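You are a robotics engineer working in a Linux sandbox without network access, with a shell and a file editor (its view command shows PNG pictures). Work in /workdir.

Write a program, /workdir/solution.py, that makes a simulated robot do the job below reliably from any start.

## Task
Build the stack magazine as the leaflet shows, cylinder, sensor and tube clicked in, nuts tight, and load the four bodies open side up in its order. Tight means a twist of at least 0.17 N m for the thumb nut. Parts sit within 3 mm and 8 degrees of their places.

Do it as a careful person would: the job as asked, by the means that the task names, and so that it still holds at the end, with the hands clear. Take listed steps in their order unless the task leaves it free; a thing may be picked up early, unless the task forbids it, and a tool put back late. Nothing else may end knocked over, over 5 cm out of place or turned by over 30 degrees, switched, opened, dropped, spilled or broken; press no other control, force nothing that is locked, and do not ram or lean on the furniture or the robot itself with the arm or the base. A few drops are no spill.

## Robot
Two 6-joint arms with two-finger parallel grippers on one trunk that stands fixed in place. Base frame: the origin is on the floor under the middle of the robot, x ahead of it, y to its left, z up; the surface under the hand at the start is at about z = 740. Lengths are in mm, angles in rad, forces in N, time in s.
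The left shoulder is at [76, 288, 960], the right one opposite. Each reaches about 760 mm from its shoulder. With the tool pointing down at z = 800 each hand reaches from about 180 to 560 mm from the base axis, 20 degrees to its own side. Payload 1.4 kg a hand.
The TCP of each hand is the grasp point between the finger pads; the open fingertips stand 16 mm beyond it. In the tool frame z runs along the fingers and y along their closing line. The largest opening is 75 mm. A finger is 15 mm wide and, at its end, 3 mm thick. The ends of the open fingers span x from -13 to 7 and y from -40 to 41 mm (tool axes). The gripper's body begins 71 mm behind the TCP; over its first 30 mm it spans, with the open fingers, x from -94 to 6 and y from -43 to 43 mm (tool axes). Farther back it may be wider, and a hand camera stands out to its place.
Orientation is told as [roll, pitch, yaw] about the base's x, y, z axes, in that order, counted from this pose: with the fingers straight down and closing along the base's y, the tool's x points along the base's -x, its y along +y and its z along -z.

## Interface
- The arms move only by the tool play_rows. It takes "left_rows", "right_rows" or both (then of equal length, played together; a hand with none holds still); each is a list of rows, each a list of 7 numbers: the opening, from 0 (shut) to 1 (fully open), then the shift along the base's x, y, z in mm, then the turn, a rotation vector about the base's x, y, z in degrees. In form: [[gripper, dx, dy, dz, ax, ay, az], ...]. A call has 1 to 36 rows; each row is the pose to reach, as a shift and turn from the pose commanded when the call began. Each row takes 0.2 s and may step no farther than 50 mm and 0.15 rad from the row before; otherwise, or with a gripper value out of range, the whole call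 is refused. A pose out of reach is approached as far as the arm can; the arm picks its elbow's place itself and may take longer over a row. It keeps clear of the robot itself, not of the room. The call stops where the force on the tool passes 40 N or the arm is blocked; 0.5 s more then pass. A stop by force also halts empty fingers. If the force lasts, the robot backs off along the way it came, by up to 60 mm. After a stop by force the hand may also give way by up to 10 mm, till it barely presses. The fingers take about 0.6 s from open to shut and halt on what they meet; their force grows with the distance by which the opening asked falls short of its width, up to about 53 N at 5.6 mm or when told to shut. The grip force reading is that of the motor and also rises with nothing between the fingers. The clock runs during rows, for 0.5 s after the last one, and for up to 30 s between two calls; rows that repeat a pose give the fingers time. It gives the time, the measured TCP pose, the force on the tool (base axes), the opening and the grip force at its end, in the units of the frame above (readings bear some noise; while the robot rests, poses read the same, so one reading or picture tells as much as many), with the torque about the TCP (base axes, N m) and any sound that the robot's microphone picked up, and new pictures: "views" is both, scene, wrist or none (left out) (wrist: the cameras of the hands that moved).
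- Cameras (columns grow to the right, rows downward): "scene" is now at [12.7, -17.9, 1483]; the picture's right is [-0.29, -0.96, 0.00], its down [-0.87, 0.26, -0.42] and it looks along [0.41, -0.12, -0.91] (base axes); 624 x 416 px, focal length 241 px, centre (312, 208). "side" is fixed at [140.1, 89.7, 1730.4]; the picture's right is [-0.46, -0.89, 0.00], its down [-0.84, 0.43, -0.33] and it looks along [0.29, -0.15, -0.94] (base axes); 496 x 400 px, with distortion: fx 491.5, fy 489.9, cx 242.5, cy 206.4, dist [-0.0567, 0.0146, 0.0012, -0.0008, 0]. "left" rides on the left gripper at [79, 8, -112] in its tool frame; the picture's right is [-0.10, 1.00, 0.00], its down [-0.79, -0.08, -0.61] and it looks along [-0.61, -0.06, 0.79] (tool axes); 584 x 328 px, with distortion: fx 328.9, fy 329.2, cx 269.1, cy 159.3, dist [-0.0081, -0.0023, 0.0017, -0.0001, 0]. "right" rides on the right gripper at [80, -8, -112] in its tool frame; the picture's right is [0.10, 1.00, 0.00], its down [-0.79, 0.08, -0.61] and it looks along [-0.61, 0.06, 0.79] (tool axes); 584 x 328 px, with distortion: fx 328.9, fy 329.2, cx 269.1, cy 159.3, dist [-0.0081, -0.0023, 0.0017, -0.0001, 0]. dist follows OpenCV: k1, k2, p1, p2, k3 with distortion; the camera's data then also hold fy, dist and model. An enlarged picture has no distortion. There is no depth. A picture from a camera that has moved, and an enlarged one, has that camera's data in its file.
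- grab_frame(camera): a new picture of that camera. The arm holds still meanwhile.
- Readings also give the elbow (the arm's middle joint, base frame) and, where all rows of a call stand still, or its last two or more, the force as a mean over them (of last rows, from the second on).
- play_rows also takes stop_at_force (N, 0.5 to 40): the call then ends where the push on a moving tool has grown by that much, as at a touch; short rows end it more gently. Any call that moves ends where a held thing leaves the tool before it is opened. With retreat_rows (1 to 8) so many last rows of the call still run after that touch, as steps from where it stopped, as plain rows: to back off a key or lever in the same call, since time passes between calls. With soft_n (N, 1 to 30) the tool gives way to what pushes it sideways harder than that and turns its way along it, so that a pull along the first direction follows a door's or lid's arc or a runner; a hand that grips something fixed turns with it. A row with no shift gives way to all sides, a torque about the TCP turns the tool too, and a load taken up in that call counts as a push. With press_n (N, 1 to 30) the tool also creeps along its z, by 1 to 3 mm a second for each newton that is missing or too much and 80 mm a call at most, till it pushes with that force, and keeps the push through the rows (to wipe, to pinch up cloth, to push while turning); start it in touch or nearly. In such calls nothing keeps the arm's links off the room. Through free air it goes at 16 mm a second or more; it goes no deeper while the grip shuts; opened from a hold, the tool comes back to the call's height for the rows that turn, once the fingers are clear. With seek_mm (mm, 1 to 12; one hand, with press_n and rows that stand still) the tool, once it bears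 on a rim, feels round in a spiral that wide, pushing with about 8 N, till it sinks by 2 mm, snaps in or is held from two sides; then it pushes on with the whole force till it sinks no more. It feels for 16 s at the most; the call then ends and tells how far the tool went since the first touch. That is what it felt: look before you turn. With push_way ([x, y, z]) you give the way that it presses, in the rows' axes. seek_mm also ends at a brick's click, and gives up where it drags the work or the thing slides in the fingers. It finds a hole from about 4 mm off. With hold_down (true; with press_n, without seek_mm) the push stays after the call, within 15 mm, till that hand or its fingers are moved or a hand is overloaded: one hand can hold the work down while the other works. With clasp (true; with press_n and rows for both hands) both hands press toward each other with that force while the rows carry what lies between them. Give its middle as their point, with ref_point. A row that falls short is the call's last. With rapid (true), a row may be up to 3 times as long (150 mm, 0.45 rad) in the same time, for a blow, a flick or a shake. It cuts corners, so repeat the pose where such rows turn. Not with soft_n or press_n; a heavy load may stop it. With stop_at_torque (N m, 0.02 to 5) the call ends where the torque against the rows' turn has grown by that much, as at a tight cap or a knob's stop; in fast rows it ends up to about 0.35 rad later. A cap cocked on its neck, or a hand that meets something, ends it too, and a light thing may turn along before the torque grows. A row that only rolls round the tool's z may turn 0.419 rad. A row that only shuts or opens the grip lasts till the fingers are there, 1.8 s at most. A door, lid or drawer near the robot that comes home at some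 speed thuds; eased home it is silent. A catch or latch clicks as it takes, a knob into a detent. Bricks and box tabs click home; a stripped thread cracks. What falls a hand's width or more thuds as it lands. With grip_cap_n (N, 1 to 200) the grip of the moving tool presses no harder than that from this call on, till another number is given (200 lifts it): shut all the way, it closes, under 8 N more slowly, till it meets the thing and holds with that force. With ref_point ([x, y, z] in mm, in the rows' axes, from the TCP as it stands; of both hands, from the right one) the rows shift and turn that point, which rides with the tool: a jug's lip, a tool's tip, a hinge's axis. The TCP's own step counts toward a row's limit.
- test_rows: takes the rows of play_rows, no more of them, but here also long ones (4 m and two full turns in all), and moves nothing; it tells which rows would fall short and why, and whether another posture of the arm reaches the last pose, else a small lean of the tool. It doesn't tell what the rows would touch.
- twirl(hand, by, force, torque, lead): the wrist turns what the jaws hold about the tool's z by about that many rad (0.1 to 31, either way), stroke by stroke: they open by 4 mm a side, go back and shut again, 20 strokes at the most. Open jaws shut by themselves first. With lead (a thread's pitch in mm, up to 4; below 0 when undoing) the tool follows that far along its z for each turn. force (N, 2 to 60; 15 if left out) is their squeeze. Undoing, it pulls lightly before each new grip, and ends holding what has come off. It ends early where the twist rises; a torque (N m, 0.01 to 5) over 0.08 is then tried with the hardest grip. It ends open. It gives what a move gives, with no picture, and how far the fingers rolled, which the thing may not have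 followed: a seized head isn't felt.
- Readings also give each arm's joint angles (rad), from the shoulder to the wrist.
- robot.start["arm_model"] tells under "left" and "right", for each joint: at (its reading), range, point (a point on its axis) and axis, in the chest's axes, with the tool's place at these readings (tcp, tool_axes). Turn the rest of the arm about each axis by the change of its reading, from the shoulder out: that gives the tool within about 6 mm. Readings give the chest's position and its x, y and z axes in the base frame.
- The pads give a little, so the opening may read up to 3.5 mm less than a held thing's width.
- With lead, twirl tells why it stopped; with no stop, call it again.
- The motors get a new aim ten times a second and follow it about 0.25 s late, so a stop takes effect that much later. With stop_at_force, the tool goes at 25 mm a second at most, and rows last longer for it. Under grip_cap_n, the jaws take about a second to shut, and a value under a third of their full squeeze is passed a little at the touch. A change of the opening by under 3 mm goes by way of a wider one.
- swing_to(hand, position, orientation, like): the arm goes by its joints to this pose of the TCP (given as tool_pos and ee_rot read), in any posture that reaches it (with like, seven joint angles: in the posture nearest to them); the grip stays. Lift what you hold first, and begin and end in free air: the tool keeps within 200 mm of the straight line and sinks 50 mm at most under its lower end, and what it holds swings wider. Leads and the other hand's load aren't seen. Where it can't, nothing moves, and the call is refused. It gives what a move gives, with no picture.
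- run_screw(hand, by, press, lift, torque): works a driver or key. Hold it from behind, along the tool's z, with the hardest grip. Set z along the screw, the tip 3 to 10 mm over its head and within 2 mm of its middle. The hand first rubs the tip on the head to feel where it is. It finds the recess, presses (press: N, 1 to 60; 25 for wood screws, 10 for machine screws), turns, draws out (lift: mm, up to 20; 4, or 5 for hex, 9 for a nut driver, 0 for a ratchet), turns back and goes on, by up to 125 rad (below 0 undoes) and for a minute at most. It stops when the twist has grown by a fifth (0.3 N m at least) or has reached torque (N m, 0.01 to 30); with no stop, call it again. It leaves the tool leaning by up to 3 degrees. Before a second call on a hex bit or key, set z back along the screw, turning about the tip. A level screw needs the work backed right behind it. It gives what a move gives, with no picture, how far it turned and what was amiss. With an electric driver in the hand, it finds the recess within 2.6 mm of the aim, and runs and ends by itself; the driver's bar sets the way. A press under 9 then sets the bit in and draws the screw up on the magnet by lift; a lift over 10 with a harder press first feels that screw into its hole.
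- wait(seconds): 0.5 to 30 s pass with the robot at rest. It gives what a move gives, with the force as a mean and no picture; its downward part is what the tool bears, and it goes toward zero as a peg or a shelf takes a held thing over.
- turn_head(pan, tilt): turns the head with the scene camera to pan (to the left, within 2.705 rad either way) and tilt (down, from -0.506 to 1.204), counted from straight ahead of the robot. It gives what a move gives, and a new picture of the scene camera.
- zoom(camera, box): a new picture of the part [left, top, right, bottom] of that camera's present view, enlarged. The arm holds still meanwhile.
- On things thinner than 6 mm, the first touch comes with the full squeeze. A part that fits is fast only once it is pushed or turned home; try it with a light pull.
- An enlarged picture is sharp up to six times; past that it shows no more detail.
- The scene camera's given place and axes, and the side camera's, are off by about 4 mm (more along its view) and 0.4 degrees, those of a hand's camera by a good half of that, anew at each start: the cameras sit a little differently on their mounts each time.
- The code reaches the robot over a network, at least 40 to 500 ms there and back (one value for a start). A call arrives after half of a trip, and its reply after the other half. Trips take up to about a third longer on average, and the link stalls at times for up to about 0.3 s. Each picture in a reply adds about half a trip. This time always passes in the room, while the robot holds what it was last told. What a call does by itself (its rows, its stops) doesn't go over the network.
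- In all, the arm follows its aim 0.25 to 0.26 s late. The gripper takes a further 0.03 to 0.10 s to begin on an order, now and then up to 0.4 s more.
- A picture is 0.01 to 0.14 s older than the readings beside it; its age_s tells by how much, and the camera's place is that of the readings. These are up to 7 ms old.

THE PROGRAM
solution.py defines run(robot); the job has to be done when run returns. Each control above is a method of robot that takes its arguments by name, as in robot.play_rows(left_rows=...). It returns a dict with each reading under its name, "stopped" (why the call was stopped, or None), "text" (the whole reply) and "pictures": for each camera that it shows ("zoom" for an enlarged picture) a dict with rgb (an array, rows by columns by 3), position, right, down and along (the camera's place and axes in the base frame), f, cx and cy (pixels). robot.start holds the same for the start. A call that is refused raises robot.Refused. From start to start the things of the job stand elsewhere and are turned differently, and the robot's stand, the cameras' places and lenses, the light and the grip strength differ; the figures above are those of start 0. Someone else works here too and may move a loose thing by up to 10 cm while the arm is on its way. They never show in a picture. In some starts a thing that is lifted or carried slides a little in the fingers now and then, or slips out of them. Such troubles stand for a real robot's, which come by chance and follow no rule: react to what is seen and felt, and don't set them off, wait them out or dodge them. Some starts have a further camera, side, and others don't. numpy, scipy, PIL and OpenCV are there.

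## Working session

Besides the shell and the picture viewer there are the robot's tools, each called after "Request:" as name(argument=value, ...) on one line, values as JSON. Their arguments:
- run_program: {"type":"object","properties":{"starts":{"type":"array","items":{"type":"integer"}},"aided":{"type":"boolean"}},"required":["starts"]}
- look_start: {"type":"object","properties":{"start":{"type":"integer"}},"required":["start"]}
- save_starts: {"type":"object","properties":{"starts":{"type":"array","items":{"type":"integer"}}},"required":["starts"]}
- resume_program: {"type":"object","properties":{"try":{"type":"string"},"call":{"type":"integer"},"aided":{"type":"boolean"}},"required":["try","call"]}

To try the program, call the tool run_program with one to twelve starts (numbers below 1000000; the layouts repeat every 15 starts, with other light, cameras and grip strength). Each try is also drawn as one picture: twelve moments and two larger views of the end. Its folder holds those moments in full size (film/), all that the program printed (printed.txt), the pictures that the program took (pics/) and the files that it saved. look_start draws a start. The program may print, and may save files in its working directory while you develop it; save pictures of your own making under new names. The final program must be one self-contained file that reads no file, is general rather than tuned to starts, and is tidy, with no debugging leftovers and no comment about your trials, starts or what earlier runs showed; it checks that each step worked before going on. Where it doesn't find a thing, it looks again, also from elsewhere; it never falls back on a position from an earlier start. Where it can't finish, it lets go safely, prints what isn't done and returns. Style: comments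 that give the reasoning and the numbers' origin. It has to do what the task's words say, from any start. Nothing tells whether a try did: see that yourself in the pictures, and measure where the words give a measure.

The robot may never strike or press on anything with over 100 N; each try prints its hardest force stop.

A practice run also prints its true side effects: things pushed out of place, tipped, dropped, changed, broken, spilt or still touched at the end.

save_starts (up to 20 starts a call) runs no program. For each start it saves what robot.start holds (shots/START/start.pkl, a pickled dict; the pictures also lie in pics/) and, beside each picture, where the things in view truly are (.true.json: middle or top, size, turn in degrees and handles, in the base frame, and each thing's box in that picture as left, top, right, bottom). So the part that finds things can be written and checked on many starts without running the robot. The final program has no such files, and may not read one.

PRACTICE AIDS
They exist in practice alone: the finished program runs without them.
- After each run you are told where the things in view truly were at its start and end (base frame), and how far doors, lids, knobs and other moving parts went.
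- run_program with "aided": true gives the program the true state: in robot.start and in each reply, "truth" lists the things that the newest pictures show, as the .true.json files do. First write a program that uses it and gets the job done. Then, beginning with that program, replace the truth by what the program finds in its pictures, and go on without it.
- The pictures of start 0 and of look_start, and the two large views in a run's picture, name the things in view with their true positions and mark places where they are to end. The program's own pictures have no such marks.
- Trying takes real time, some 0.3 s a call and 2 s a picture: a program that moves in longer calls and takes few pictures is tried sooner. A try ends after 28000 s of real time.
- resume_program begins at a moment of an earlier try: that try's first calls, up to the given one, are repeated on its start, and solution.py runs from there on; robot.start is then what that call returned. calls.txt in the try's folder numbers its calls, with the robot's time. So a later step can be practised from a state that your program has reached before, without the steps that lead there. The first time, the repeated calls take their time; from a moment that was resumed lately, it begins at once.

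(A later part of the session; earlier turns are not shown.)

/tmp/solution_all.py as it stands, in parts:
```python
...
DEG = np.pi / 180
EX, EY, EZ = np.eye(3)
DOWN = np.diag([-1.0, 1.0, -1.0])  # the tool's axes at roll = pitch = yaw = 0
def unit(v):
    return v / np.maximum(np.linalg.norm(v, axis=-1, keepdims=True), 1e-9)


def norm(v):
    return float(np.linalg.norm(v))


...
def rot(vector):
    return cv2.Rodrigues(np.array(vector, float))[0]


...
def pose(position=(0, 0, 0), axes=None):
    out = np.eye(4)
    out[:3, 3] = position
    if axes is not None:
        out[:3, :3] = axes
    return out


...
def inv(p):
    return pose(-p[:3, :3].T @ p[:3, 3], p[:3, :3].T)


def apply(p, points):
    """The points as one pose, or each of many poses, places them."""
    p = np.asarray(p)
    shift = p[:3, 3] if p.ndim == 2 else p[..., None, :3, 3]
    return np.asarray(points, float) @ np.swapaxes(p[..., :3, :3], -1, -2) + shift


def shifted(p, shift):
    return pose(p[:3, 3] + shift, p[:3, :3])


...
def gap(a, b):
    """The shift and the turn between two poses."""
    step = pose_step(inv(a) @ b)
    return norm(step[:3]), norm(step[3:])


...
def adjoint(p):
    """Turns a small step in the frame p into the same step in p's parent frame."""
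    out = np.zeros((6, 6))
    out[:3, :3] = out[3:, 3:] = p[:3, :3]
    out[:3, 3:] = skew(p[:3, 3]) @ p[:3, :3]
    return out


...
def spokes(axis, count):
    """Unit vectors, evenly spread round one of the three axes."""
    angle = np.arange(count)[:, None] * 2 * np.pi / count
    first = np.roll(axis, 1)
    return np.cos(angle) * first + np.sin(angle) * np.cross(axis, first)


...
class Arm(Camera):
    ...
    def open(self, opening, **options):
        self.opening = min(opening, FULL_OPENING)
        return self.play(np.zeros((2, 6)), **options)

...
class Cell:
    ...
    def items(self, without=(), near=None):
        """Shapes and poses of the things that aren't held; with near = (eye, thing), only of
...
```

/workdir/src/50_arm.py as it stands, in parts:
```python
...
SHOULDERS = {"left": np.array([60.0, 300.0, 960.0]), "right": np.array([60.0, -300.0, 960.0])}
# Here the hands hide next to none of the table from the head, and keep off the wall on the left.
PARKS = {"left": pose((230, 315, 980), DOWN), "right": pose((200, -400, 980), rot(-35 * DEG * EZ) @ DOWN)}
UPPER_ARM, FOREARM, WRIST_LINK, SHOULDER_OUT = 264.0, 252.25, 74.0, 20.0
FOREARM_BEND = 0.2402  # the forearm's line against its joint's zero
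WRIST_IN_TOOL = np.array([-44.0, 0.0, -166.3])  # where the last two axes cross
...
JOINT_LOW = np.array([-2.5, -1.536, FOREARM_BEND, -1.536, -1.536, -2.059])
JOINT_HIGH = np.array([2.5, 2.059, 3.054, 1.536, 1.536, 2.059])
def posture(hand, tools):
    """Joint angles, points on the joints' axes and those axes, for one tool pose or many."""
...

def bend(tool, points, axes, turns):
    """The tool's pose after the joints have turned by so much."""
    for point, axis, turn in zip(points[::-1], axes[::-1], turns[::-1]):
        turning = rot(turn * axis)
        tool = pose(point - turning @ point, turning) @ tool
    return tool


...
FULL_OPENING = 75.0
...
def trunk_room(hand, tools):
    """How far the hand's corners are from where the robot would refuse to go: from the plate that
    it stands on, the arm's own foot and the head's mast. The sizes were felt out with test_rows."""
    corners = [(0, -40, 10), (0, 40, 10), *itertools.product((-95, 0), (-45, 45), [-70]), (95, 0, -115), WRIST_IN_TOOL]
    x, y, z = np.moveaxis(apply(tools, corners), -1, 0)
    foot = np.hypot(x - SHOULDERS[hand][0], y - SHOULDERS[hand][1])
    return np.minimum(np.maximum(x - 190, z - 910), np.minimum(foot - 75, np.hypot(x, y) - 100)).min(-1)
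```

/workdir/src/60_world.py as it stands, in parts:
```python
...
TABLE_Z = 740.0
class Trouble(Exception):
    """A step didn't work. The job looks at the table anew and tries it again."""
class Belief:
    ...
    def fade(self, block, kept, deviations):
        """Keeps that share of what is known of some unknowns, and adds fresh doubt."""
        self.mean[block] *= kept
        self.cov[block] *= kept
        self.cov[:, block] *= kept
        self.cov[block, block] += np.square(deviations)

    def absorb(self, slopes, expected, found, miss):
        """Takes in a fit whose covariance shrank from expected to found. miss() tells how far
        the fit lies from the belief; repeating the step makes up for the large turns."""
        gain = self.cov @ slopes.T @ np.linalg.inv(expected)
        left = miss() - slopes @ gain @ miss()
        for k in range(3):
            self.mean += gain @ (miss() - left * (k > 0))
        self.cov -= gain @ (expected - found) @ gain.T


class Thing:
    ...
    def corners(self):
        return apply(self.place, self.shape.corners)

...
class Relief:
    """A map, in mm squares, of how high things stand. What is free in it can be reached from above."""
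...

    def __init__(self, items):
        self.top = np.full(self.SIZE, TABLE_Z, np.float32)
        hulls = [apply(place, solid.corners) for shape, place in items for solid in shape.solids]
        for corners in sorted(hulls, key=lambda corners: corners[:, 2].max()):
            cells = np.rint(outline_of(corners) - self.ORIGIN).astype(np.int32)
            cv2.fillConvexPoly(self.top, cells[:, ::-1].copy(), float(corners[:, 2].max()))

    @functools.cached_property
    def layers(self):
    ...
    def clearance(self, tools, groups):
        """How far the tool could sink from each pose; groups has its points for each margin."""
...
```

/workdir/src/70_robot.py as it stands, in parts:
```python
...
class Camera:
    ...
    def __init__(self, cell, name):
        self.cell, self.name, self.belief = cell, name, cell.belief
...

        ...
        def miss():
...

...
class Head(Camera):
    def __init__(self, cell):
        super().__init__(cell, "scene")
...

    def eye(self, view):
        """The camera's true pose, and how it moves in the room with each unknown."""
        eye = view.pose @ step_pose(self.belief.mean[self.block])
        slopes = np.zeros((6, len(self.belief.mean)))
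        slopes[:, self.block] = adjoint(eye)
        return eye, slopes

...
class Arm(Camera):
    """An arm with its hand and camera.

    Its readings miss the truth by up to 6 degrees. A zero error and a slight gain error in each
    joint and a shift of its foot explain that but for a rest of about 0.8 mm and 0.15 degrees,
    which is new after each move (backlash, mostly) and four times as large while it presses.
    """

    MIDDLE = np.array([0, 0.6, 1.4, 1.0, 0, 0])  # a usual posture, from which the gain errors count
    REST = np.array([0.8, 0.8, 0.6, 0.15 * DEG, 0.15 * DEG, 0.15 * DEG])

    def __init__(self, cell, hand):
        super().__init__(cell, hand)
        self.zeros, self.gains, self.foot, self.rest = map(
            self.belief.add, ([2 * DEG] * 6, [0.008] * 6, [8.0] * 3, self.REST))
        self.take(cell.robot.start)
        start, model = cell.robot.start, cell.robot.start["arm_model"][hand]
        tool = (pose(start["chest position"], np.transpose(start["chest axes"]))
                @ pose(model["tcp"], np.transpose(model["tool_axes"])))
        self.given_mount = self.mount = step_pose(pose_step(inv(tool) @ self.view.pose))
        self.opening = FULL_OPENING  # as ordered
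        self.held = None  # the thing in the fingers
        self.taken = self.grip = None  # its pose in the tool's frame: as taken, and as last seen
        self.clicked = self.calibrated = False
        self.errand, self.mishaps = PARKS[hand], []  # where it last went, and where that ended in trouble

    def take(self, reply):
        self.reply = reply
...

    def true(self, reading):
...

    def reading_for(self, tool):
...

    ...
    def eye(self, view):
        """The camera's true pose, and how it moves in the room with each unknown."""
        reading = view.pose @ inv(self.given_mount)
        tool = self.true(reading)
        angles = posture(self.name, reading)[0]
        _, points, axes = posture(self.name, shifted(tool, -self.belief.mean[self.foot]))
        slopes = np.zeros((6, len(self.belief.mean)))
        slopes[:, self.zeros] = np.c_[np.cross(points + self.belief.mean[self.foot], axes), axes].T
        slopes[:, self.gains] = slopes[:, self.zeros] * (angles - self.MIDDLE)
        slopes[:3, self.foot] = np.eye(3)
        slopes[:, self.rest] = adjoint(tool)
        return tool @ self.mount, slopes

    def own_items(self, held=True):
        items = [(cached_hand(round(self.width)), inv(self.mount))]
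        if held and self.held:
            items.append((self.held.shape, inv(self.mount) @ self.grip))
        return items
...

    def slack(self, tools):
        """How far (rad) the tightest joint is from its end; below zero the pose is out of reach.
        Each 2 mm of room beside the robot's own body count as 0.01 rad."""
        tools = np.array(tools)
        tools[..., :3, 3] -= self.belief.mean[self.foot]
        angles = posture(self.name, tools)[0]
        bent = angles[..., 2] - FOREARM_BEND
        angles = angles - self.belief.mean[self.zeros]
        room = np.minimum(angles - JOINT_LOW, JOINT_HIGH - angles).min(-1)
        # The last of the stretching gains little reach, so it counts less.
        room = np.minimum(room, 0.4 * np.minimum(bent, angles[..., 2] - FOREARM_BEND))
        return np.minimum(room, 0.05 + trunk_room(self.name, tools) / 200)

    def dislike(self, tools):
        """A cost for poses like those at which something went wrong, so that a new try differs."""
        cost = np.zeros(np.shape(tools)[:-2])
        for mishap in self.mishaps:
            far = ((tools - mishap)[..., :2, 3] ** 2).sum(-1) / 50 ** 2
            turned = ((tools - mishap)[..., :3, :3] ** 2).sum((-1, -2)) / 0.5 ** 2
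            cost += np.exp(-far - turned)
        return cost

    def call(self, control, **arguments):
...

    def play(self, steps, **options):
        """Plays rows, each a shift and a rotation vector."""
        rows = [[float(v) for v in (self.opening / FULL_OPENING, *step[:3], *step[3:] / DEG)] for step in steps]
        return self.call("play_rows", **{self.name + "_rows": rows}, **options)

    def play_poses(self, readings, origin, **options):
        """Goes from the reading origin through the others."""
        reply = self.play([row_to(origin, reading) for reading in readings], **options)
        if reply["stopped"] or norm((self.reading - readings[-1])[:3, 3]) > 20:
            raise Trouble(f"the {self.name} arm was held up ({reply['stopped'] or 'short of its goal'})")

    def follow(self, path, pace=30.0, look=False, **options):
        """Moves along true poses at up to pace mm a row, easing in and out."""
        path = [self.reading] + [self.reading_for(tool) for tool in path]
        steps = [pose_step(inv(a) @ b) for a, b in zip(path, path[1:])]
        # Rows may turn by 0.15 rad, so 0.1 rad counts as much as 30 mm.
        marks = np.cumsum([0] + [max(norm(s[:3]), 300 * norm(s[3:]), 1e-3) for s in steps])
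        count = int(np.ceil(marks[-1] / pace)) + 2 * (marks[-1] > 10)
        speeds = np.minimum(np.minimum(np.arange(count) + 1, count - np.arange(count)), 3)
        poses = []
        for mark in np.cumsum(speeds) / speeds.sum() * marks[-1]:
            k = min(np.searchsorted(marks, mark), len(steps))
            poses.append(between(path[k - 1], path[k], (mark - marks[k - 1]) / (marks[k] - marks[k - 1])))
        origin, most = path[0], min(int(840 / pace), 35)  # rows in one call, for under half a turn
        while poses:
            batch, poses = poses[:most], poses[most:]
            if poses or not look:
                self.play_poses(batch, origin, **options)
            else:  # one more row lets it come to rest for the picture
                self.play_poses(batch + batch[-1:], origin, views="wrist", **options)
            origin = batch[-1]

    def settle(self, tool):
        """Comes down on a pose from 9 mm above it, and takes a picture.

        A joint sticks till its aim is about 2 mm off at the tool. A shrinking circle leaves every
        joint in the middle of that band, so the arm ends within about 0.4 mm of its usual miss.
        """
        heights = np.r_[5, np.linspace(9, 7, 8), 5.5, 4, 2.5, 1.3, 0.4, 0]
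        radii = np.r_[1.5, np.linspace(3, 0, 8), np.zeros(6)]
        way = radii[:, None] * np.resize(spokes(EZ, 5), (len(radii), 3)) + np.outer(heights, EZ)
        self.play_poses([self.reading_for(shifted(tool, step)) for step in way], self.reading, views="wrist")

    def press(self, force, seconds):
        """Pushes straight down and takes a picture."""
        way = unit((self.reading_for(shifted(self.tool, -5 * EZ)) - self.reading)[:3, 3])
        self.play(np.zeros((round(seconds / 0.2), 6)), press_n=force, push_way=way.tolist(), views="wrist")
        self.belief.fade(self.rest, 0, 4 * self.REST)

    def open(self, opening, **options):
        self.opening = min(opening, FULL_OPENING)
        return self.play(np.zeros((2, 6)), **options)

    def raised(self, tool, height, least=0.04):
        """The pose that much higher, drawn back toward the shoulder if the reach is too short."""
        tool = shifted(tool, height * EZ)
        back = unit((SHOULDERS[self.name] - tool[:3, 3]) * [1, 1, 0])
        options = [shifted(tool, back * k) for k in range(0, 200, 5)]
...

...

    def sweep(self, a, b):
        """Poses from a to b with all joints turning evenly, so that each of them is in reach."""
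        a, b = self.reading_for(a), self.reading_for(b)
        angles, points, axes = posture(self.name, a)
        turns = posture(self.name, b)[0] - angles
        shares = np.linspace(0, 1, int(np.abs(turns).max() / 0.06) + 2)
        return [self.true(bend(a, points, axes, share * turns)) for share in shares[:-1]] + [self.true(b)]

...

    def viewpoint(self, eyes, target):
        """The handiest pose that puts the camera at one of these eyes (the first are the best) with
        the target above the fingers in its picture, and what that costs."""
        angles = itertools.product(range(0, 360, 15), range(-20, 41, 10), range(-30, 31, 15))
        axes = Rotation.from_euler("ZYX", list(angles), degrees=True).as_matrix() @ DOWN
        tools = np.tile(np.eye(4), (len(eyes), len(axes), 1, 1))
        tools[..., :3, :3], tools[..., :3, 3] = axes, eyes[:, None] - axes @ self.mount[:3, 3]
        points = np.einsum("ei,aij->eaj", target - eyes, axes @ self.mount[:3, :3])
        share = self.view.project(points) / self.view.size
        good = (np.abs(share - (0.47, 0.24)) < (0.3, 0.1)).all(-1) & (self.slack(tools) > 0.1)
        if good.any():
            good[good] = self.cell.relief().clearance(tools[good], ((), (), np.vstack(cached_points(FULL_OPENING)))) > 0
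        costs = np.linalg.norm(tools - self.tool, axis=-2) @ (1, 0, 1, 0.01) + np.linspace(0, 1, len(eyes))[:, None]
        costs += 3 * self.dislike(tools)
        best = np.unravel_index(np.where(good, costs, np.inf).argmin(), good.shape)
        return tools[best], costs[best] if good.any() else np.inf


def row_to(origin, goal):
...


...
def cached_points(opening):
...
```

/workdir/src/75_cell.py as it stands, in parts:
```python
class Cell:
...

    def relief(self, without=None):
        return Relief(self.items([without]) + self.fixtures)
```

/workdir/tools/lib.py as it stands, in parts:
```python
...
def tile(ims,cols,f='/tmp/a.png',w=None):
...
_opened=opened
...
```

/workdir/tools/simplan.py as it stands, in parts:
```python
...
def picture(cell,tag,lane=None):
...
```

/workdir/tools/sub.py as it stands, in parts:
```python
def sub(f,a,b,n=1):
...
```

```bash
cd /workdir; cat tools/lib.py tools/simplan.py tools/tr.sh tools/sub.py tools/show.py; ls runs | tail -30; nproc; free -g
```

```text
import glob,os,pickle,sys
import numpy as np
np.set_printoptions(suppress=True,precision=2,linewidth=170)
_src=''.join(open(f).read() for f in sorted(glob.glob('/workdir/src/[0-9]*.py')))
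exec(compile(_src,'solution_all','exec'))
open('/tmp/solution_all.py','w').write(_src)
def loadlog(n):
    return pickle.load(open(glob.glob(f'/workdir/runs/{n:03d}_*/log.pkl')[0],'rb'))
def bright(rgb,g=0.6): return ((np.clip(rgb,0,255)/255.)**g*255).astype('u1')[...,::-1].copy()
def draw(view,items,sc=2,g=0.6,crop=False,others=()):
    im=cv2.resize(bright(view.rgb,g),None,fx=sc,fy=sc,interpolation=cv2.INTER_CUBIC); allp=[]
    for k,(sh,pl) in enumerate(items):
        p=Probes(view,sh,pl,[it for j,it in enumerate(items) if j!=k]+list(others))
        for u,s in zip(p.pixels,p.signed):
            c=(u+0.5)*sc-0.5
            cv2.circle(im,(int(c[0]*16),int(c[1]*16)),14,(0,0,255) if s else (0,200,0),-1,cv2.LINE_AA,4)
        allp.append(p.pixels)
    if crop:
        a=np.concatenate(allp)
        if len(a):
            lo=np.maximum((a.min(0)-15)*sc,0).astype(int); hi=((a.max(0)+15)*sc).astype(int)
            im=im[lo[1]:hi[1],lo[0]:hi[0]]
    return im
def tile(ims,cols,f='/tmp/a.png',w=None):
    if w: ims=[cv2.resize(i,None,fx=min(w[0]/i.shape[1],w[1]/i.shape[0]),fy=min(w[0]/i.shape[1],w[1]/i.shape[0]),interpolation=cv2.INTER_AREA) for i in ims]
    W=max(i.shape[1] for i in ims); H=max(i.shape[0] for i in ims)
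    M=np.zeros((H*((len(ims)+cols-1)//cols),W*cols,3),'u1')
    for k,i in enumerate(ims): M[k//cols*H:k//cols*H+i.shape[0],k%cols*W:k%cols*W+i.shape[1]]=i
    cv2.imwrite(f,M)
def truth_pose(t):
    return flat_pose(t['centre'][0],t['centre'][1],t['foot_top_z'][0],t['yaw']*DEG)
def opened(d):
    d=glob.glob(f'/workdir/runs/{int(d):03d}_*')[0] if str(d).isdigit() else '/workdir/runs/'+d
    start,log,marks=pickle.load(open(d+'/log.pkl','rb'))
    total=len(open(d+'/calls.txt').read().strip().split('\n')); off=total-len(log)
    return start,{off+1+k:e for k,e in enumerate(log)},marks
_opened=opened
def opened(d):
    start,log,marks=_opened(d)
    for n,k,r in log.values():
        for p in r.get('pictures',{}).values():
            if p['rgb'].ndim<3: p['rgb']=cv2.imdecode(p['rgb'],1)
    return start,log,marks
import io
class Stub: pass
def cell_at(start,marks,call):
    robot=Stub(); robot.start=start
    class U(pickle.Unpickler):
        def persistent_load(s,p):
            return {'robot':lambda:robot,'view':lambda:None,'reply':lambda:None,'cls':lambda:globals()[p[1]],'kind':lambda:KINDS[p[1]],'shape':lambda:KINDS[p[1]].shape}[p[0]]()
    cell=U(io.BytesIO(marks[max(k for k in marks if k<=call)][1])).load()[0]
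    for a in cell.arms: a.__dict__.setdefault('mishaps',[])
    return cell
def arm_at(cell,log,call):
    r=log[call][2]; arm=[a for a in cell.arms if a.name in r['pictures']][0]
    for a in cell.arms: a.take(r)
    arm.view=View(r['pictures'][arm.name]); arm.reading=arm.view.pose@inv(arm.given_mount); cell.belief.fade(arm.rest,0,arm.REST); return arm
def stepf(p): s=pose_step(p); return f'{s[:3].round(1)} {(s[3:]/DEG).round(1)}'
def fmt(p): return f'{p[:3,3].round(1)} yaw {yaw_of(p)/DEG:.1f} tilt {tilt_of(p)/DEG:.1f}'
def drawfit(fit,sc=2,g=0.6):
    im=cv2.resize(bright(fit.view.rgb,g),None,fx=sc,fy=sc,interpolation=cv2.INTER_CUBIC); p=fit.probes(fit.place,4)
    for u,s in zip(p.pixels,p.signed):
        c=(u+0.5)*sc-0.5; cv2.circle(im,(int(c[0]*16),int(c[1]*16)),14,(0,0,255) if s else (0,200,0),-1,cv2.LINE_AA,4)
    return im
def mosaic_at(log,call):
    t=[log[call+1+k][2]['pictures']['zoom'] for k in range(9)]
    return View({**t[0],'rgb':np.vstack([np.hstack([x['rgb'] for x in t[3*j:3*j+3]]) for j in range(3)])})
exec(open('/workdir/tools/lib.py').read())
import json,time,traceback
NAMES={'magazine base':'base','pusher block':'pusher','tube bridge':'bridge','feed cylinder':'cylinder','light sensor':'sensor','thumb nut':'nut','stack tube':'tube','wide-bore cylinder body':'body'}
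FRONT=json.load(open('/workdir/tools/front.json')) if os.path.exists('/workdir/tools/front.json') else {}
class R: pass
def make(s):
    r=R(); r.start=pickle.load(open(f'/workdir/shots/{s}/start.pkl','rb')); cell=Cell(r); th={}
    for f in glob.glob(f'/workdir/shots/{s}/pics/*.true.json'):
        for t in json.load(open(f))['things']: th[(t['name'],tuple(t['centre']))]=t
    cols=['purple','yellow','teal','purple']; cell.seats=seats_for(cols); leaf=None
    for t in th.values():
        if t['name'] in NAMES:
            n=NAMES[t['name']]
            if n=='body': n=cols.pop(0)+' body'
            cell.things.append(Thing(cell.belief,n,truth_pose(t)))
            if n=='base': cell.base=cell.things[-1]
        else: leaf=truth_pose(t)
    front,left=FRONT[str(s)]
    if leaf is None: leaf=flat_pose(front+490,30,740,-np.pi/2)
    sh=Shape(50)
    for k in range(8): sh.box((-215,215),(-100+k*150/8,100),(0,265*(k+1)/8),'white')
    cell.fixtures.append((sh,leaf))
    sh=Shape(500); sh.box((0,1100),(left,800),(0,900),'white'); cell.fixtures.append((sh,pose((0,0,740))))
    cell.table_front=front; cell.wall=left
    return cell
def picture(cell,tag,lane=None):
    im=np.full((330,480,3),255,'u1'); k=0.42
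    P=lambda p:(int(240-p[1]*k),int(330-(p[0]-170)*k))
    for h in HANDS: cv2.circle(im,P(SHOULDERS[h]),int(486*k),(200,200,200),1)
    cv2.line(im,P((cell.table_front,500)),P((cell.table_front,-500)),(0,0,255))
    for sh,pl in cell.items()+cell.fixtures:
        cv2.polylines(im,[np.array([P(q) for q in outline_of(apply(pl,sh.corners))])],True,(0,0,0),1)
    if lane is not None: cv2.polylines(im,[np.array([P(q) for q in lane])],True,(255,0,0),1)
    cv2.putText(im,tag,(5,15),0,0.5,(0,0,0)); return im
def d(m): return f"{m.thing.name[:6]}:{m.arm.name[0]}{tilt_of(m.goal@m.hold@pose(axes=DOWN))/DEG:.0f}({m.cost:.1f})"
def sim(cell,tag,ims):
    out=[]; t0=time.time()
    try:
        mv=plan_drag(cell); lane=lane_of(mv); out.append(f'drag {d(mv)} to {mv.goal[:2,3].round()} {yaw_of(mv.goal)/DEG:.0f} [{time.time()-t0:.0f}s]')
        while in_lane(cell,mv):
            m=plan_aside(cell,mv,mv.goal); m.thing.lay(m.goal,1,1); out.append('aside '+d(m))
        cell.base.lay(mv.goal,1,1); ims.append(picture(cell,tag,lane))
        again=plan_drag(cell); out.append('AGAIN '+d(again) if again else '')
        for seat in cell.seats:
            for k in range(6):
                m,end=plan_step(cell,seat)
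                if end:
                    seat.part=m.thing; m.thing.host,m.thing.seat=cell.base,inv(cell.base.place)@m.goal; out.append(d(m))
                    if 'body' in seat.name: m.thing.seat=pose((-45,0,13))
                    if 'nut' in seat.name: m.thing.seat=shifted(seat.pose,-8*EZ)
                    break
                m.thing.lay(m.goal,1,1); out.append('STOP '+d(m))
            else: out.append('FAIL '+seat.name)
    except Trouble as e: out.append('TROUBLE '+str(e))
    print(tag,' | '.join(out),f'[{time.time()-t0:.0f}s]',flush=True)
if __name__=='__main__':
    ims=[]
    for s in map(int,sys.argv[2:]): sim(make(s),str(s),ims)
    tile(ims,4,sys.argv[1])
#!/bin/sh
# tr.sh RUNDIR from to : trace lines of these calls
grep -v 'search scene\|fit scene\|search left\|search right\|SURVEY? base' /workdir/runs/$1/trace.txt | awk -v a=$2 -v b=$3 '{n=substr($1,2)+0; if(n>=a&&n<=b)print}' | sed 's/ *\[ */ [/g; s/  */ /g; s/^ \[//; s/; the commanded pose.*one//' | cut -c1-${4:-150}
def sub(f,a,b,n=1):
    f=f if f.startswith('/') else '/workdir/'+f
    s=open(f).read(); assert s.count(a)>=1,(f,a); open(f,'w').write(s.replace(a,b) if n==0 else s.replace(a,b,n))
# show.py RUN call... : pictures of these calls (negative = from the end; a-b = range)
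exec(open('/workdir/tools/lib.py').read())
start,log,marks=opened(sys.argv[1]); ims=[]; cs=[]
for a in sys.argv[2:]: cs+=list(range(int(a.split('-')[0]),int(a.split('-')[1])+1)) if '-' in a[1:] else [int(a)]
for c in cs:
    c=c if c>0 else max(log)+1+c
    for name,p in log[c][2].get('pictures',{}).items():
        im=bright(p['rgb'],0.7); cv2.putText(im,f'{c} {name}',(5,15),0,0.5,(0,0,255),1); ims.append(im)
tile(ims,min(3,len(ims)))
016_start1
017_start1
018_start1
019_start1
020_start1
021_start1
022_start1
023_start1
024_start1
025_start1
026_start1
027_start1
028_start1
029_start30
029_start39
030_start30
030_start39
031_start0
032_start45
032_start46
032_start47
032_start48
032_start49
032_start50
032_start51
032_start52
032_start53
032_start55
032_start56
032_start57
2
               total        used        free      shared  buff/cache   available
Mem:               3           0           3           0           0           3
Swap:              0           0           0
```

```bash
cd /workdir; cat runs/032_*/trace.txt | grep '   ~' | sed 's/^[^~]*~//; s/[0-9.-]\+/#/g' | sort | uniq -c | sort -rn | cut -c1-260; export OMP_NUM_THREADS=1; cat > /tmp/q.py <<'E'
exec(open('/workdir/tools/lib.py').read())
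start,log,marks=_opened('032_start51')
for c in range(160,177):
    n,k,r=log[c]
    if n!='play_rows': print(c,n); continue
    h='left' if 'left_rows' in k else 'right'
    print(c,{a:b for a,b in k.items() if 'rows' not in a and a!='push_way'},len(k[h+'_rows']),np.round(k[h+'_rows'][-1],1),r[h+'_tool_pos'],r[h+'_wrist_force'],r[h+'_gripper_width'],r.get('heard',''),r['stopped'])
print(log[172][2]['text'])
print([k for k in log[172][2]])
E
python3 /tmp/q.py
```

```text
     27  snap 
      6  right row # (row #: joint #, # at its end (# is at the shoulder); short by # mm and # rad)
      4   stopped in row # (left hand): the held thing left the tool; the commanded pose is now the measured one
      3   stopped in row # (right hand): the arm was blocked; the commanded pose is now the measured one
      2   stopped in row # (right hand): the held thing left the tool; the commanded pose is now the measured one
      1  right row # (row #: joint # at its end (# is at the shoulder); short by # mm and # rad)
      1  left  row # (row #: the arm can't take that pose from this posture; short by # mm and # rad)
      1  left  row # (row #: joint #, # at its end (# is at the shoulder); short by # mm and # rad)
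      1  left  row # (row #: joint # at its end (# is at the shoulder); short by # mm and # rad)
      1   stopped in row # (left hand): the force on the tool passed its limit at # N (the readings are from after the stop); the commanded pose is now the measured one
160 {'views': 'wrist'} 28 [   0.5  190.6  482.9 -182.7   -4.   -13.    34.9] [389.1, 84.9, 799.2] [1.3, 0.5, -0.9] 35.7  None
161 {'views': 'wrist'} 6 [  0.5   0.4   0.9 -33.   -0.5  -0.1   0.4] [389.9, 86.2, 767.9] [0.4, 0.4, 0.1] 35.7  None
162 {'views': 'wrist'} 15 [ 0.5 -0.5 -0.7 -1.5 -0.1 -0.2  0.3] [389.5, 85.1, 766.3] [-2.6, -1.7, 1.2] 35.7  None
163 {} 2 [0. 0. 0. 0. 0. 0. 0.] [389.5, 85.0, 765.9] [-0.8, -0.6, 0.4] 21.1  None
164 {'views': 'wrist'} 15 [   0.   115.3 -181.4   36.2    0.2    0.9  -12.2] [503.7, -96.8, 801.8] [-6.8, -2.9, -1.1] 21.1  None
165 zoom
166 {'views': 'wrist'} 15 [ 0.   1.2  1.7 -8.9  0.3 -0.2  0.4] [504.9, -95.2, 793.3] [-0.2, -0.1, 0.0] 21.1  None
167 {'views': 'wrist'} 15 [ 0.  -0.3  0.4 -0.4 -0.   0.3 -0.1] [505.3, -95.0, 792.9] [-3.9, -1.4, -0.2] 21.1  None
168 {} 7 [ 0.  -0.1 -0.3 -7.   0.1 -0.1 -0. ] [505.1, -95.2, 786.8] [0.4, 0.8, 0.6] 21.1  None
169 {'press_n': 6, 'views': 'wrist'} 10 [0. 0. 0. 0. 0. 0. 0.] [504.8, -95.4, 781.3] [2.4, 0.7, 7.5] 21.1  None
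170 {'press_n': 12, 'views': 'wrist'} 10 [0. 0. 0. 0. 0. 0. 0.] [504.6, -95.6, 780.6] [2.3, 1.2, 12.1] 21.1  None
171 {'press_n': 20, 'views': 'wrist'} 10 [0. 0. 0. 0. 0. 0. 0.] [504.3, -95.6, 778.7] [-4.3, -2.2, 19.7] 21.1  None
172 {'press_n': 30, 'views': 'wrist'} 10 [0. 0. 0. 0. 0. 0. 0.] [501.9, -96.8, 775.9] [-1.6, -0.5, 29.1] 21.1 snap None
173 {} 2 [0.4 0.  0.  0.  0.  0.  0. ] [503.2, -94.2, 775.6] [-0.5, 1.3, 28.8] 30.0  None
174 {'views': 'wrist'} 7 [ 0.4 -0.3 -0.1 45.2 -0.   0.   0. ] [504.3, -93.7, 799.3] [0.6, 1.3, -1.7] 30.2  None
175 {} 2 [0.5 0.  0.  0.  0.  0.  0. ] [505.1, -93.9, 800.7] [-1.2, 0.3, -0.4] 39.1  None
176 {'views': 'wrist'} 7 [ 0.5 -0.3 -0.2 50.3 -0.   0.   0. ] [505.4, -94.3, 849.4] [0.8, 1.5, -0.6] 39.1  None
t: 519.0
left_tool_pos: [233.6, 312.2, 982.4]
left_ee_rot: [0.043, -0.008, 0.004]
left_wrist_force: [0.9, -0.3, 0.2]
left_mean force: [0.32, -0.33, -0.08]
left_moment: [0.02, 0.01, 0.02]
left_gripper_width: 30.2
left_gripper_force: 0.1
left_joint angles: [-0.023, -0.216, 0.0, 2.007, 1.34, 1.614, -0.019]
left_elbow: [23.5, 296.2, 1216.5]
right_tool_pos: [501.9, -96.8, 775.9]
right_ee_rot: [-0.084, -0.159, -0.066]
right_wrist_force: [-1.6, -0.5, 29.1]
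right_mean force: [-2.05, -0.79, 28.03]
right_moment: [-0.15, 0.02, -0.12]
right_gripper_width: 21.1
right_gripper_force: 60.1
right_joint angles: [0.438, 1.103, 0.0, 0.946, 0.995, 1.721, 0.504]
right_elbow: [293.3, -194.0, 1078.7]
right joints allow a turn about the tool's z of: [1.571, -2.618]
chest position: [-0.4, 0.1, 960.0]
chest axes: [[1.0, 0.0, 0.0005], [0.0, 1.0, -0.0001], [-0.0005, 0.0001, 1.0]]
head pan, tilt: [-0.002, 0.902]
heard: snap
['stopped', 'text', 't', 'left_tool_pos', 'left_ee_rot', 'left_wrist_force', 'left_mean force', 'left_moment', 'left_gripper_width', 'left_gripper_force', 'left_joint angles', 'left_elbow', 'right_tool_pos', 'right_ee_rot', 'right_wrist_force', 'right_mean force', 'right_moment', 'right_gripper_width', 'right_gripper_force', 'right_joint angles', 'right_elbow', "right joints allow a turn about the tool's z of", 'chest position', 'chest axes', 'head pan, tilt', 'heard', 'truth', 'pictures']
```

```bash
cd /workdir; cp -r src old/src_032; cat > /tmp/e1.py <<'E'
exec(open('/workdir/tools/sub.py').read())
sub('src/50_arm.py','''PARKS = {"left": pose((230, 315, 980), DOWN), "right": pose((200, -400, 980), rot(-35 * DEG * EZ) @ DOWN)}''',
'''PARKS = {"left": pose((265, 320, 980), DOWN), "right": pose((225, -420, 980), rot(-35 * DEG * EZ) @ DOWN)}''')
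sub('src/50_arm.py','''def bend(tool, points, axes, turns):''','''def tool_at(hand, angles):
    """The tool's pose at these joint angles, for one set of them or many."""
    swing, lift, elbow, pitch, sway, roll = np.moveaxis(angles, -1, 0)[..., None]
    out = np.cos(swing) * EX + np.sin(swing) * EY
    upper, fore, link = (np.sin(angle) * out + np.cos(angle) * EZ
                         for angle in (lift, lift + elbow - FOREARM_BEND, lift + elbow + pitch))
    across = np.cross(EZ, out)
    z, sway_axis = np.cos(sway) * link + np.sin(sway) * across, np.cross(across, link)
    x = np.cos(roll) * sway_axis + np.sin(roll) * np.cross(z, sway_axis)
    wrist = SHOULDERS[hand] + SHOULDER_OUT * out + UPPER_ARM * upper + FOREARM * fore + WRIST_LINK * link
    tools = np.tile(np.eye(4), (*wrist.shape[:-1], 1, 1))
    tools[..., :3, :3] = np.stack([x, np.cross(z, x), z], -1)
    tools[..., :3, 3] = wrist - tools[..., :3, :3] @ WRIST_IN_TOOL
    return tools


def detours():
    """Turns of the joints that lift the hand or draw it in but keep its lean, to be added at the
    two ends of a sweep; the least come first."""
    turns = [np.array([0, -lift, elbow, lift - elbow, 0, 0])
             for lift in (0.05, 0.1, 0.2, 0.3, 0.45, 0.6, 0.8) for elbow in (0, -0.1, 0.15, -0.3, 0.35, -0.6, 0.6)]
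    pairs = [(first * turn, second * turn) for turn in turns for first, second in ((1, 0), (0, 1), (1, 1))]
    return [np.zeros((2, 6))] + sorted(pairs, key=lambda pair: np.abs(pair)[:, 1:3].sum())


def bend(tool, points, axes, turns):''')

sub('src/60_world.py','''    def absorb(self''','''    def observe(self, slopes, miss, deviations):
        """Takes in a measurement that lies so far from what was believed."""
        gain = self.cov @ slopes.T @ np.linalg.inv(slopes @ self.cov @ slopes.T + np.diag(np.square(deviations)))
        self.mean += gain @ miss
        self.cov -= gain @ slopes @ self.cov

    def absorb(self''')

f='src/70_robot.py'
sub(f,'''    which is new after each move (backlash, mostly) and four times as large while it presses.
    """

    MIDDLE = np.array([0, 0.6, 1.4, 1.0, 0, 0])  # a usual posture, from which the gain errors count
''','''    which is new after each move (backlash, mostly) and four times as large while it presses.
    The sizes of all these errors were fitted to pictures of things whose places were known.
    """

    MIDDLE = np.array([0, 0.6, 1.4, 1.0, 0, 0])  # a usual posture, from which the gain errors count
    ZEROS, GAINS = np.array([1, 1.2, 1.2, 2.5, 2, 3.3]) * DEG, np.array([-5, 0, -9, -10, 5, 0]) / 1000
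''')
sub(f,'''            self.belief.add, ([2 * DEG] * 6, [0.008] * 6, [8.0] * 3, self.REST))
        self.take(cell.robot.start)
''','''            self.belief.add, (self.ZEROS, [0.008] * 6, [25.0] * 3, self.REST))
        self.belief.mean[self.gains] = self.GAINS
        self.take(cell.robot.start)
        # In the first posture the errors nearly cancel at the fingertips.
        slopes = adjoint(pose(-self.reading[:3, 3])) @ self.slopes(self.reading)
        self.belief.observe(slopes[:3], (self.reading - self.tool)[:3, 3], (5, 5, 3))
''')
sub(f,'''    def eye(self, view):
        """The camera's true pose, and how it moves in the room with each unknown."""
        reading = view.pose @ inv(self.given_mount)
        tool = self.true(reading)
''','''    def slopes(self, reading):
        """How the hand moves in the room with each of the belief's unknowns."""
        tool = self.true(reading)
''')
sub(f,'''        slopes[:, self.rest] = adjoint(tool)
        return tool @ self.mount, slopes
''','''        slopes[:, self.rest] = adjoint(tool)
        return slopes

    def eye(self, view):
        reading = view.pose @ inv(self.given_mount)
        return self.true(reading) @ self.mount, self.slopes(reading)
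''')
a=open('/workdir/'+f).read()
i,j=a.index('    def slack(self, tools):'),a.index('    def dislike(self')
a=a[:i]+'''    def joints(self, tools):
        """The joints' readings at these true poses, but for the small errors."""
        mean = self.belief.mean
        return posture(self.name, pose(-mean[self.foot]) @ tools)[0] - mean[self.zeros]

    def slack(self, tools):
        """How far (rad) the tightest joint is from its end; below zero the pose is out of reach.
        Each 2 mm that are left of the arm's length, or beside the robot's own body, count as 0.01 rad."""
        angles = self.joints(tools)
        room = np.minimum(angles - JOINT_LOW, JOINT_HIGH - angles).min(-1)
        bent = angles[..., 2] - FOREARM_BEND + min(self.belief.mean[self.zeros[2]], 0)
        length = UPPER_ARM * FOREARM / (UPPER_ARM + FOREARM) * bent * np.abs(bent) / 2
        return np.minimum(room, np.minimum(0.025 + length / 200, 0.05 + trunk_room(self.name, tools) / 200))

'''+a[j:]
i,j=a.index('    def play(self, steps'),a.index('    def follow(self')
a=a[:i]+'''    def play(self, steps, **options):
        """Plays rows, each a shift and a rotation vector."""
        rows = [[float(v) for v in (self.opening / FULL_OPENING, *step[:3], *step[3:] / DEG)] for step in steps]
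        reply = self.call("play_rows", **{self.name + "_rows": rows}, **options)
        if self.held and self.width < 4:
            thing, self.held = self.held, None
            raise Trouble(f"the {thing.name} has slipped out of the fingers")
        return reply

    def play_poses(self, readings, origin, **options):
        """Goes from the reading origin through the others. An arm that counts as blocked right at
        its goal only sticks in its joints."""
        stopped = self.play([row_to(origin, reading) for reading in readings], **options)["stopped"]
        if (stopped and "blocked" not in stopped) or norm((self.reading - readings[-1])[:3, 3]) > 20:
            raise Trouble(f"the {self.name} arm was held up ({stopped or 'short of its goal'})")

'''+a[j:]
i,j=a.index('    def settle(self'),a.index('    def open(self')
a=a[:i]+'''    def settle(self, tool):
        """Comes down on a pose from 9 mm above it, and takes a picture.

        A joint sticks till its aim is about 2 mm off at the tool. A shrinking circle leaves every
        joint in the middle of that band, so the arm ends within about 0.4 mm of its usual miss.
        """
        shift, turn = gap(self.tool, tool)
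        if shift > 25 or turn > 0.1:
            self.follow([shifted(tool, 9 * EZ)], pace=12)
        heights = np.r_[5, np.linspace(9, 7, 8), 5.5, 4, 2.5, 1.3, 0.4, 0]
        radii = np.r_[1.5, np.linspace(3, 0, 8), np.zeros(6)]
        way = radii[:, None] * np.resize(spokes(EZ, 5), (len(radii), 3)) + np.outer(heights, EZ)
        self.play_poses([self.reading_for(shifted(tool, step)) for step in way], self.reading, views="wrist")

    def press(self, force, seconds, **options):
        """Pushes straight down. The push stays till the arm is moved or eased."""
        way = unit((self.reading_for(shifted(self.tool, -5 * EZ)) - self.reading)[:3, 3])
        self.play(np.zeros((round(seconds / 0.2), 6)), press_n=force, push_way=way.tolist(), **options)
        self.belief.fade(self.rest, 0, 4 * self.REST)

    def ease(self):
        """Takes a push off again; the soft arm's aim lies a millimetre deeper for each newton of it."""
        self.press(1, 1.2)

'''+a[j:]
i,j=a.index('    def sweep(self'),a.index('    def viewpoint(self')
a=a[:i]+'''    def climb(self, tool, relief, groups):
        """Poses that lead up from this one till the hand is well clear of everything."""
        poses = [tool]
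        while relief.clearance(poses[-1], groups) < 6 and len(poses) < 40:
            poses.append(self.raised(tool, 6 * len(poses)))
        return poses

    def travel(self, goal, headroom=0, **options):
        """Goes up, across and down to goal, clear of all that is known and of whatever else may
        stand headroom mm high. The joints turn evenly, so that each pose on the way is in reach.
        The other arm makes room first."""
        for other in self.cell.arms:
            if other is not self and goal is not PARKS[self.name]:
                other.park()
        self.errand = goal
        relief, mean = self.cell.relief(self.held, headroom), self.belief.mean
        points = np.vstack(cached_points(round(max(self.opening, self.width))))
        groups = (), (), np.r_[points, apply(self.grip, self.held.shape.corners)] if self.held else points
        up, down = (self.climb(end, relief, groups) for end in (self.tool, goal))
        ends = self.joints(np.array([up[-1], down[-1]]))
        for detour in detours():
            stops = ends[0], *np.clip(ends + detour, np.minimum(ends, JOINT_LOW + 0.06), np.maximum(ends, JOINT_HIGH - 0.06)), ends[1]
            angles = np.vstack([np.linspace(a, b, int(np.abs(b - a).max() / 0.04) + 2)[1:] for a, b in zip(stops, stops[1:])])
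            across = pose(mean[self.foot]) @ tool_at(self.name, angles + mean[self.zeros])
            trunk = trunk_room(self.name, tool_at(self.name, np.vstack([ends, angles])))
            if relief.clearance(across, groups).min() > 3 and trunk.min() > min(0, *trunk[:2]) - 3:
                # Further unknowns than the belief's grow with the change of posture.
                change = np.sqrt(norm(ends[1] - ends[0]))
                self.belief.fade(np.r_[self.zeros, self.foot], 1, np.multiply([0.12 * DEG] * 6 + [1] * 3, change))
                return self.follow([*up[1:], *across, *down[::-1]], **options)
        raise Trouble(f"the {self.name} arm finds no free way")

    def park(self):
        """Goes home, over the highest that a stray part could stand: the tube on the bridge."""
        if gap(self.tool, PARKS[self.name])[0] > 50:
            self.travel(PARKS[self.name], headroom=135)

'''+a[j:]
open('/workdir/'+f,'w').write(a)
sub('src/75_cell.py','''    def relief(self, without=None):
        return Relief(self.items([without]) + self.fixtures)''','''    def relief(self, without=None, least=0):
        return Relief(self.items([without]) + self.fixtures, least)''')
sub('src/60_world.py','''    def __init__(self, items):
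        self.top = np.full(self.SIZE, TABLE_Z, np.float32)
''','''    def __init__(self, items, least=0):
        self.top = np.full(self.SIZE, TABLE_Z, np.float32)
''')
sub('src/60_world.py','''float(corners[:, 2].max()))
''','''float(corners[:, 2].max()))
        np.maximum(self.top, TABLE_Z + least, out=self.top)
''')
E
python3 /tmp/e1.py; export OMP_NUM_THREADS=1; cat > /tmp/q.py <<'E'
exec(open('/workdir/tools/lib.py').read())
rng=np.random.default_rng(0)
A=rng.uniform(JOINT_LOW*0.6+0.2,JOINT_HIGH*0.6,(200,6)); A[:,1]=rng.uniform(0,1.2,200)
T=tool_at('left',A); B=posture('left',T)[0]; print(np.sort(np.abs(A-B).max(1))[[100,180,199]], tool_at('left',A[0]).shape, len(detours()))
E
python3 /tmp/q.py
```

```text
[0. 0. 0.] (4, 4) 148
```

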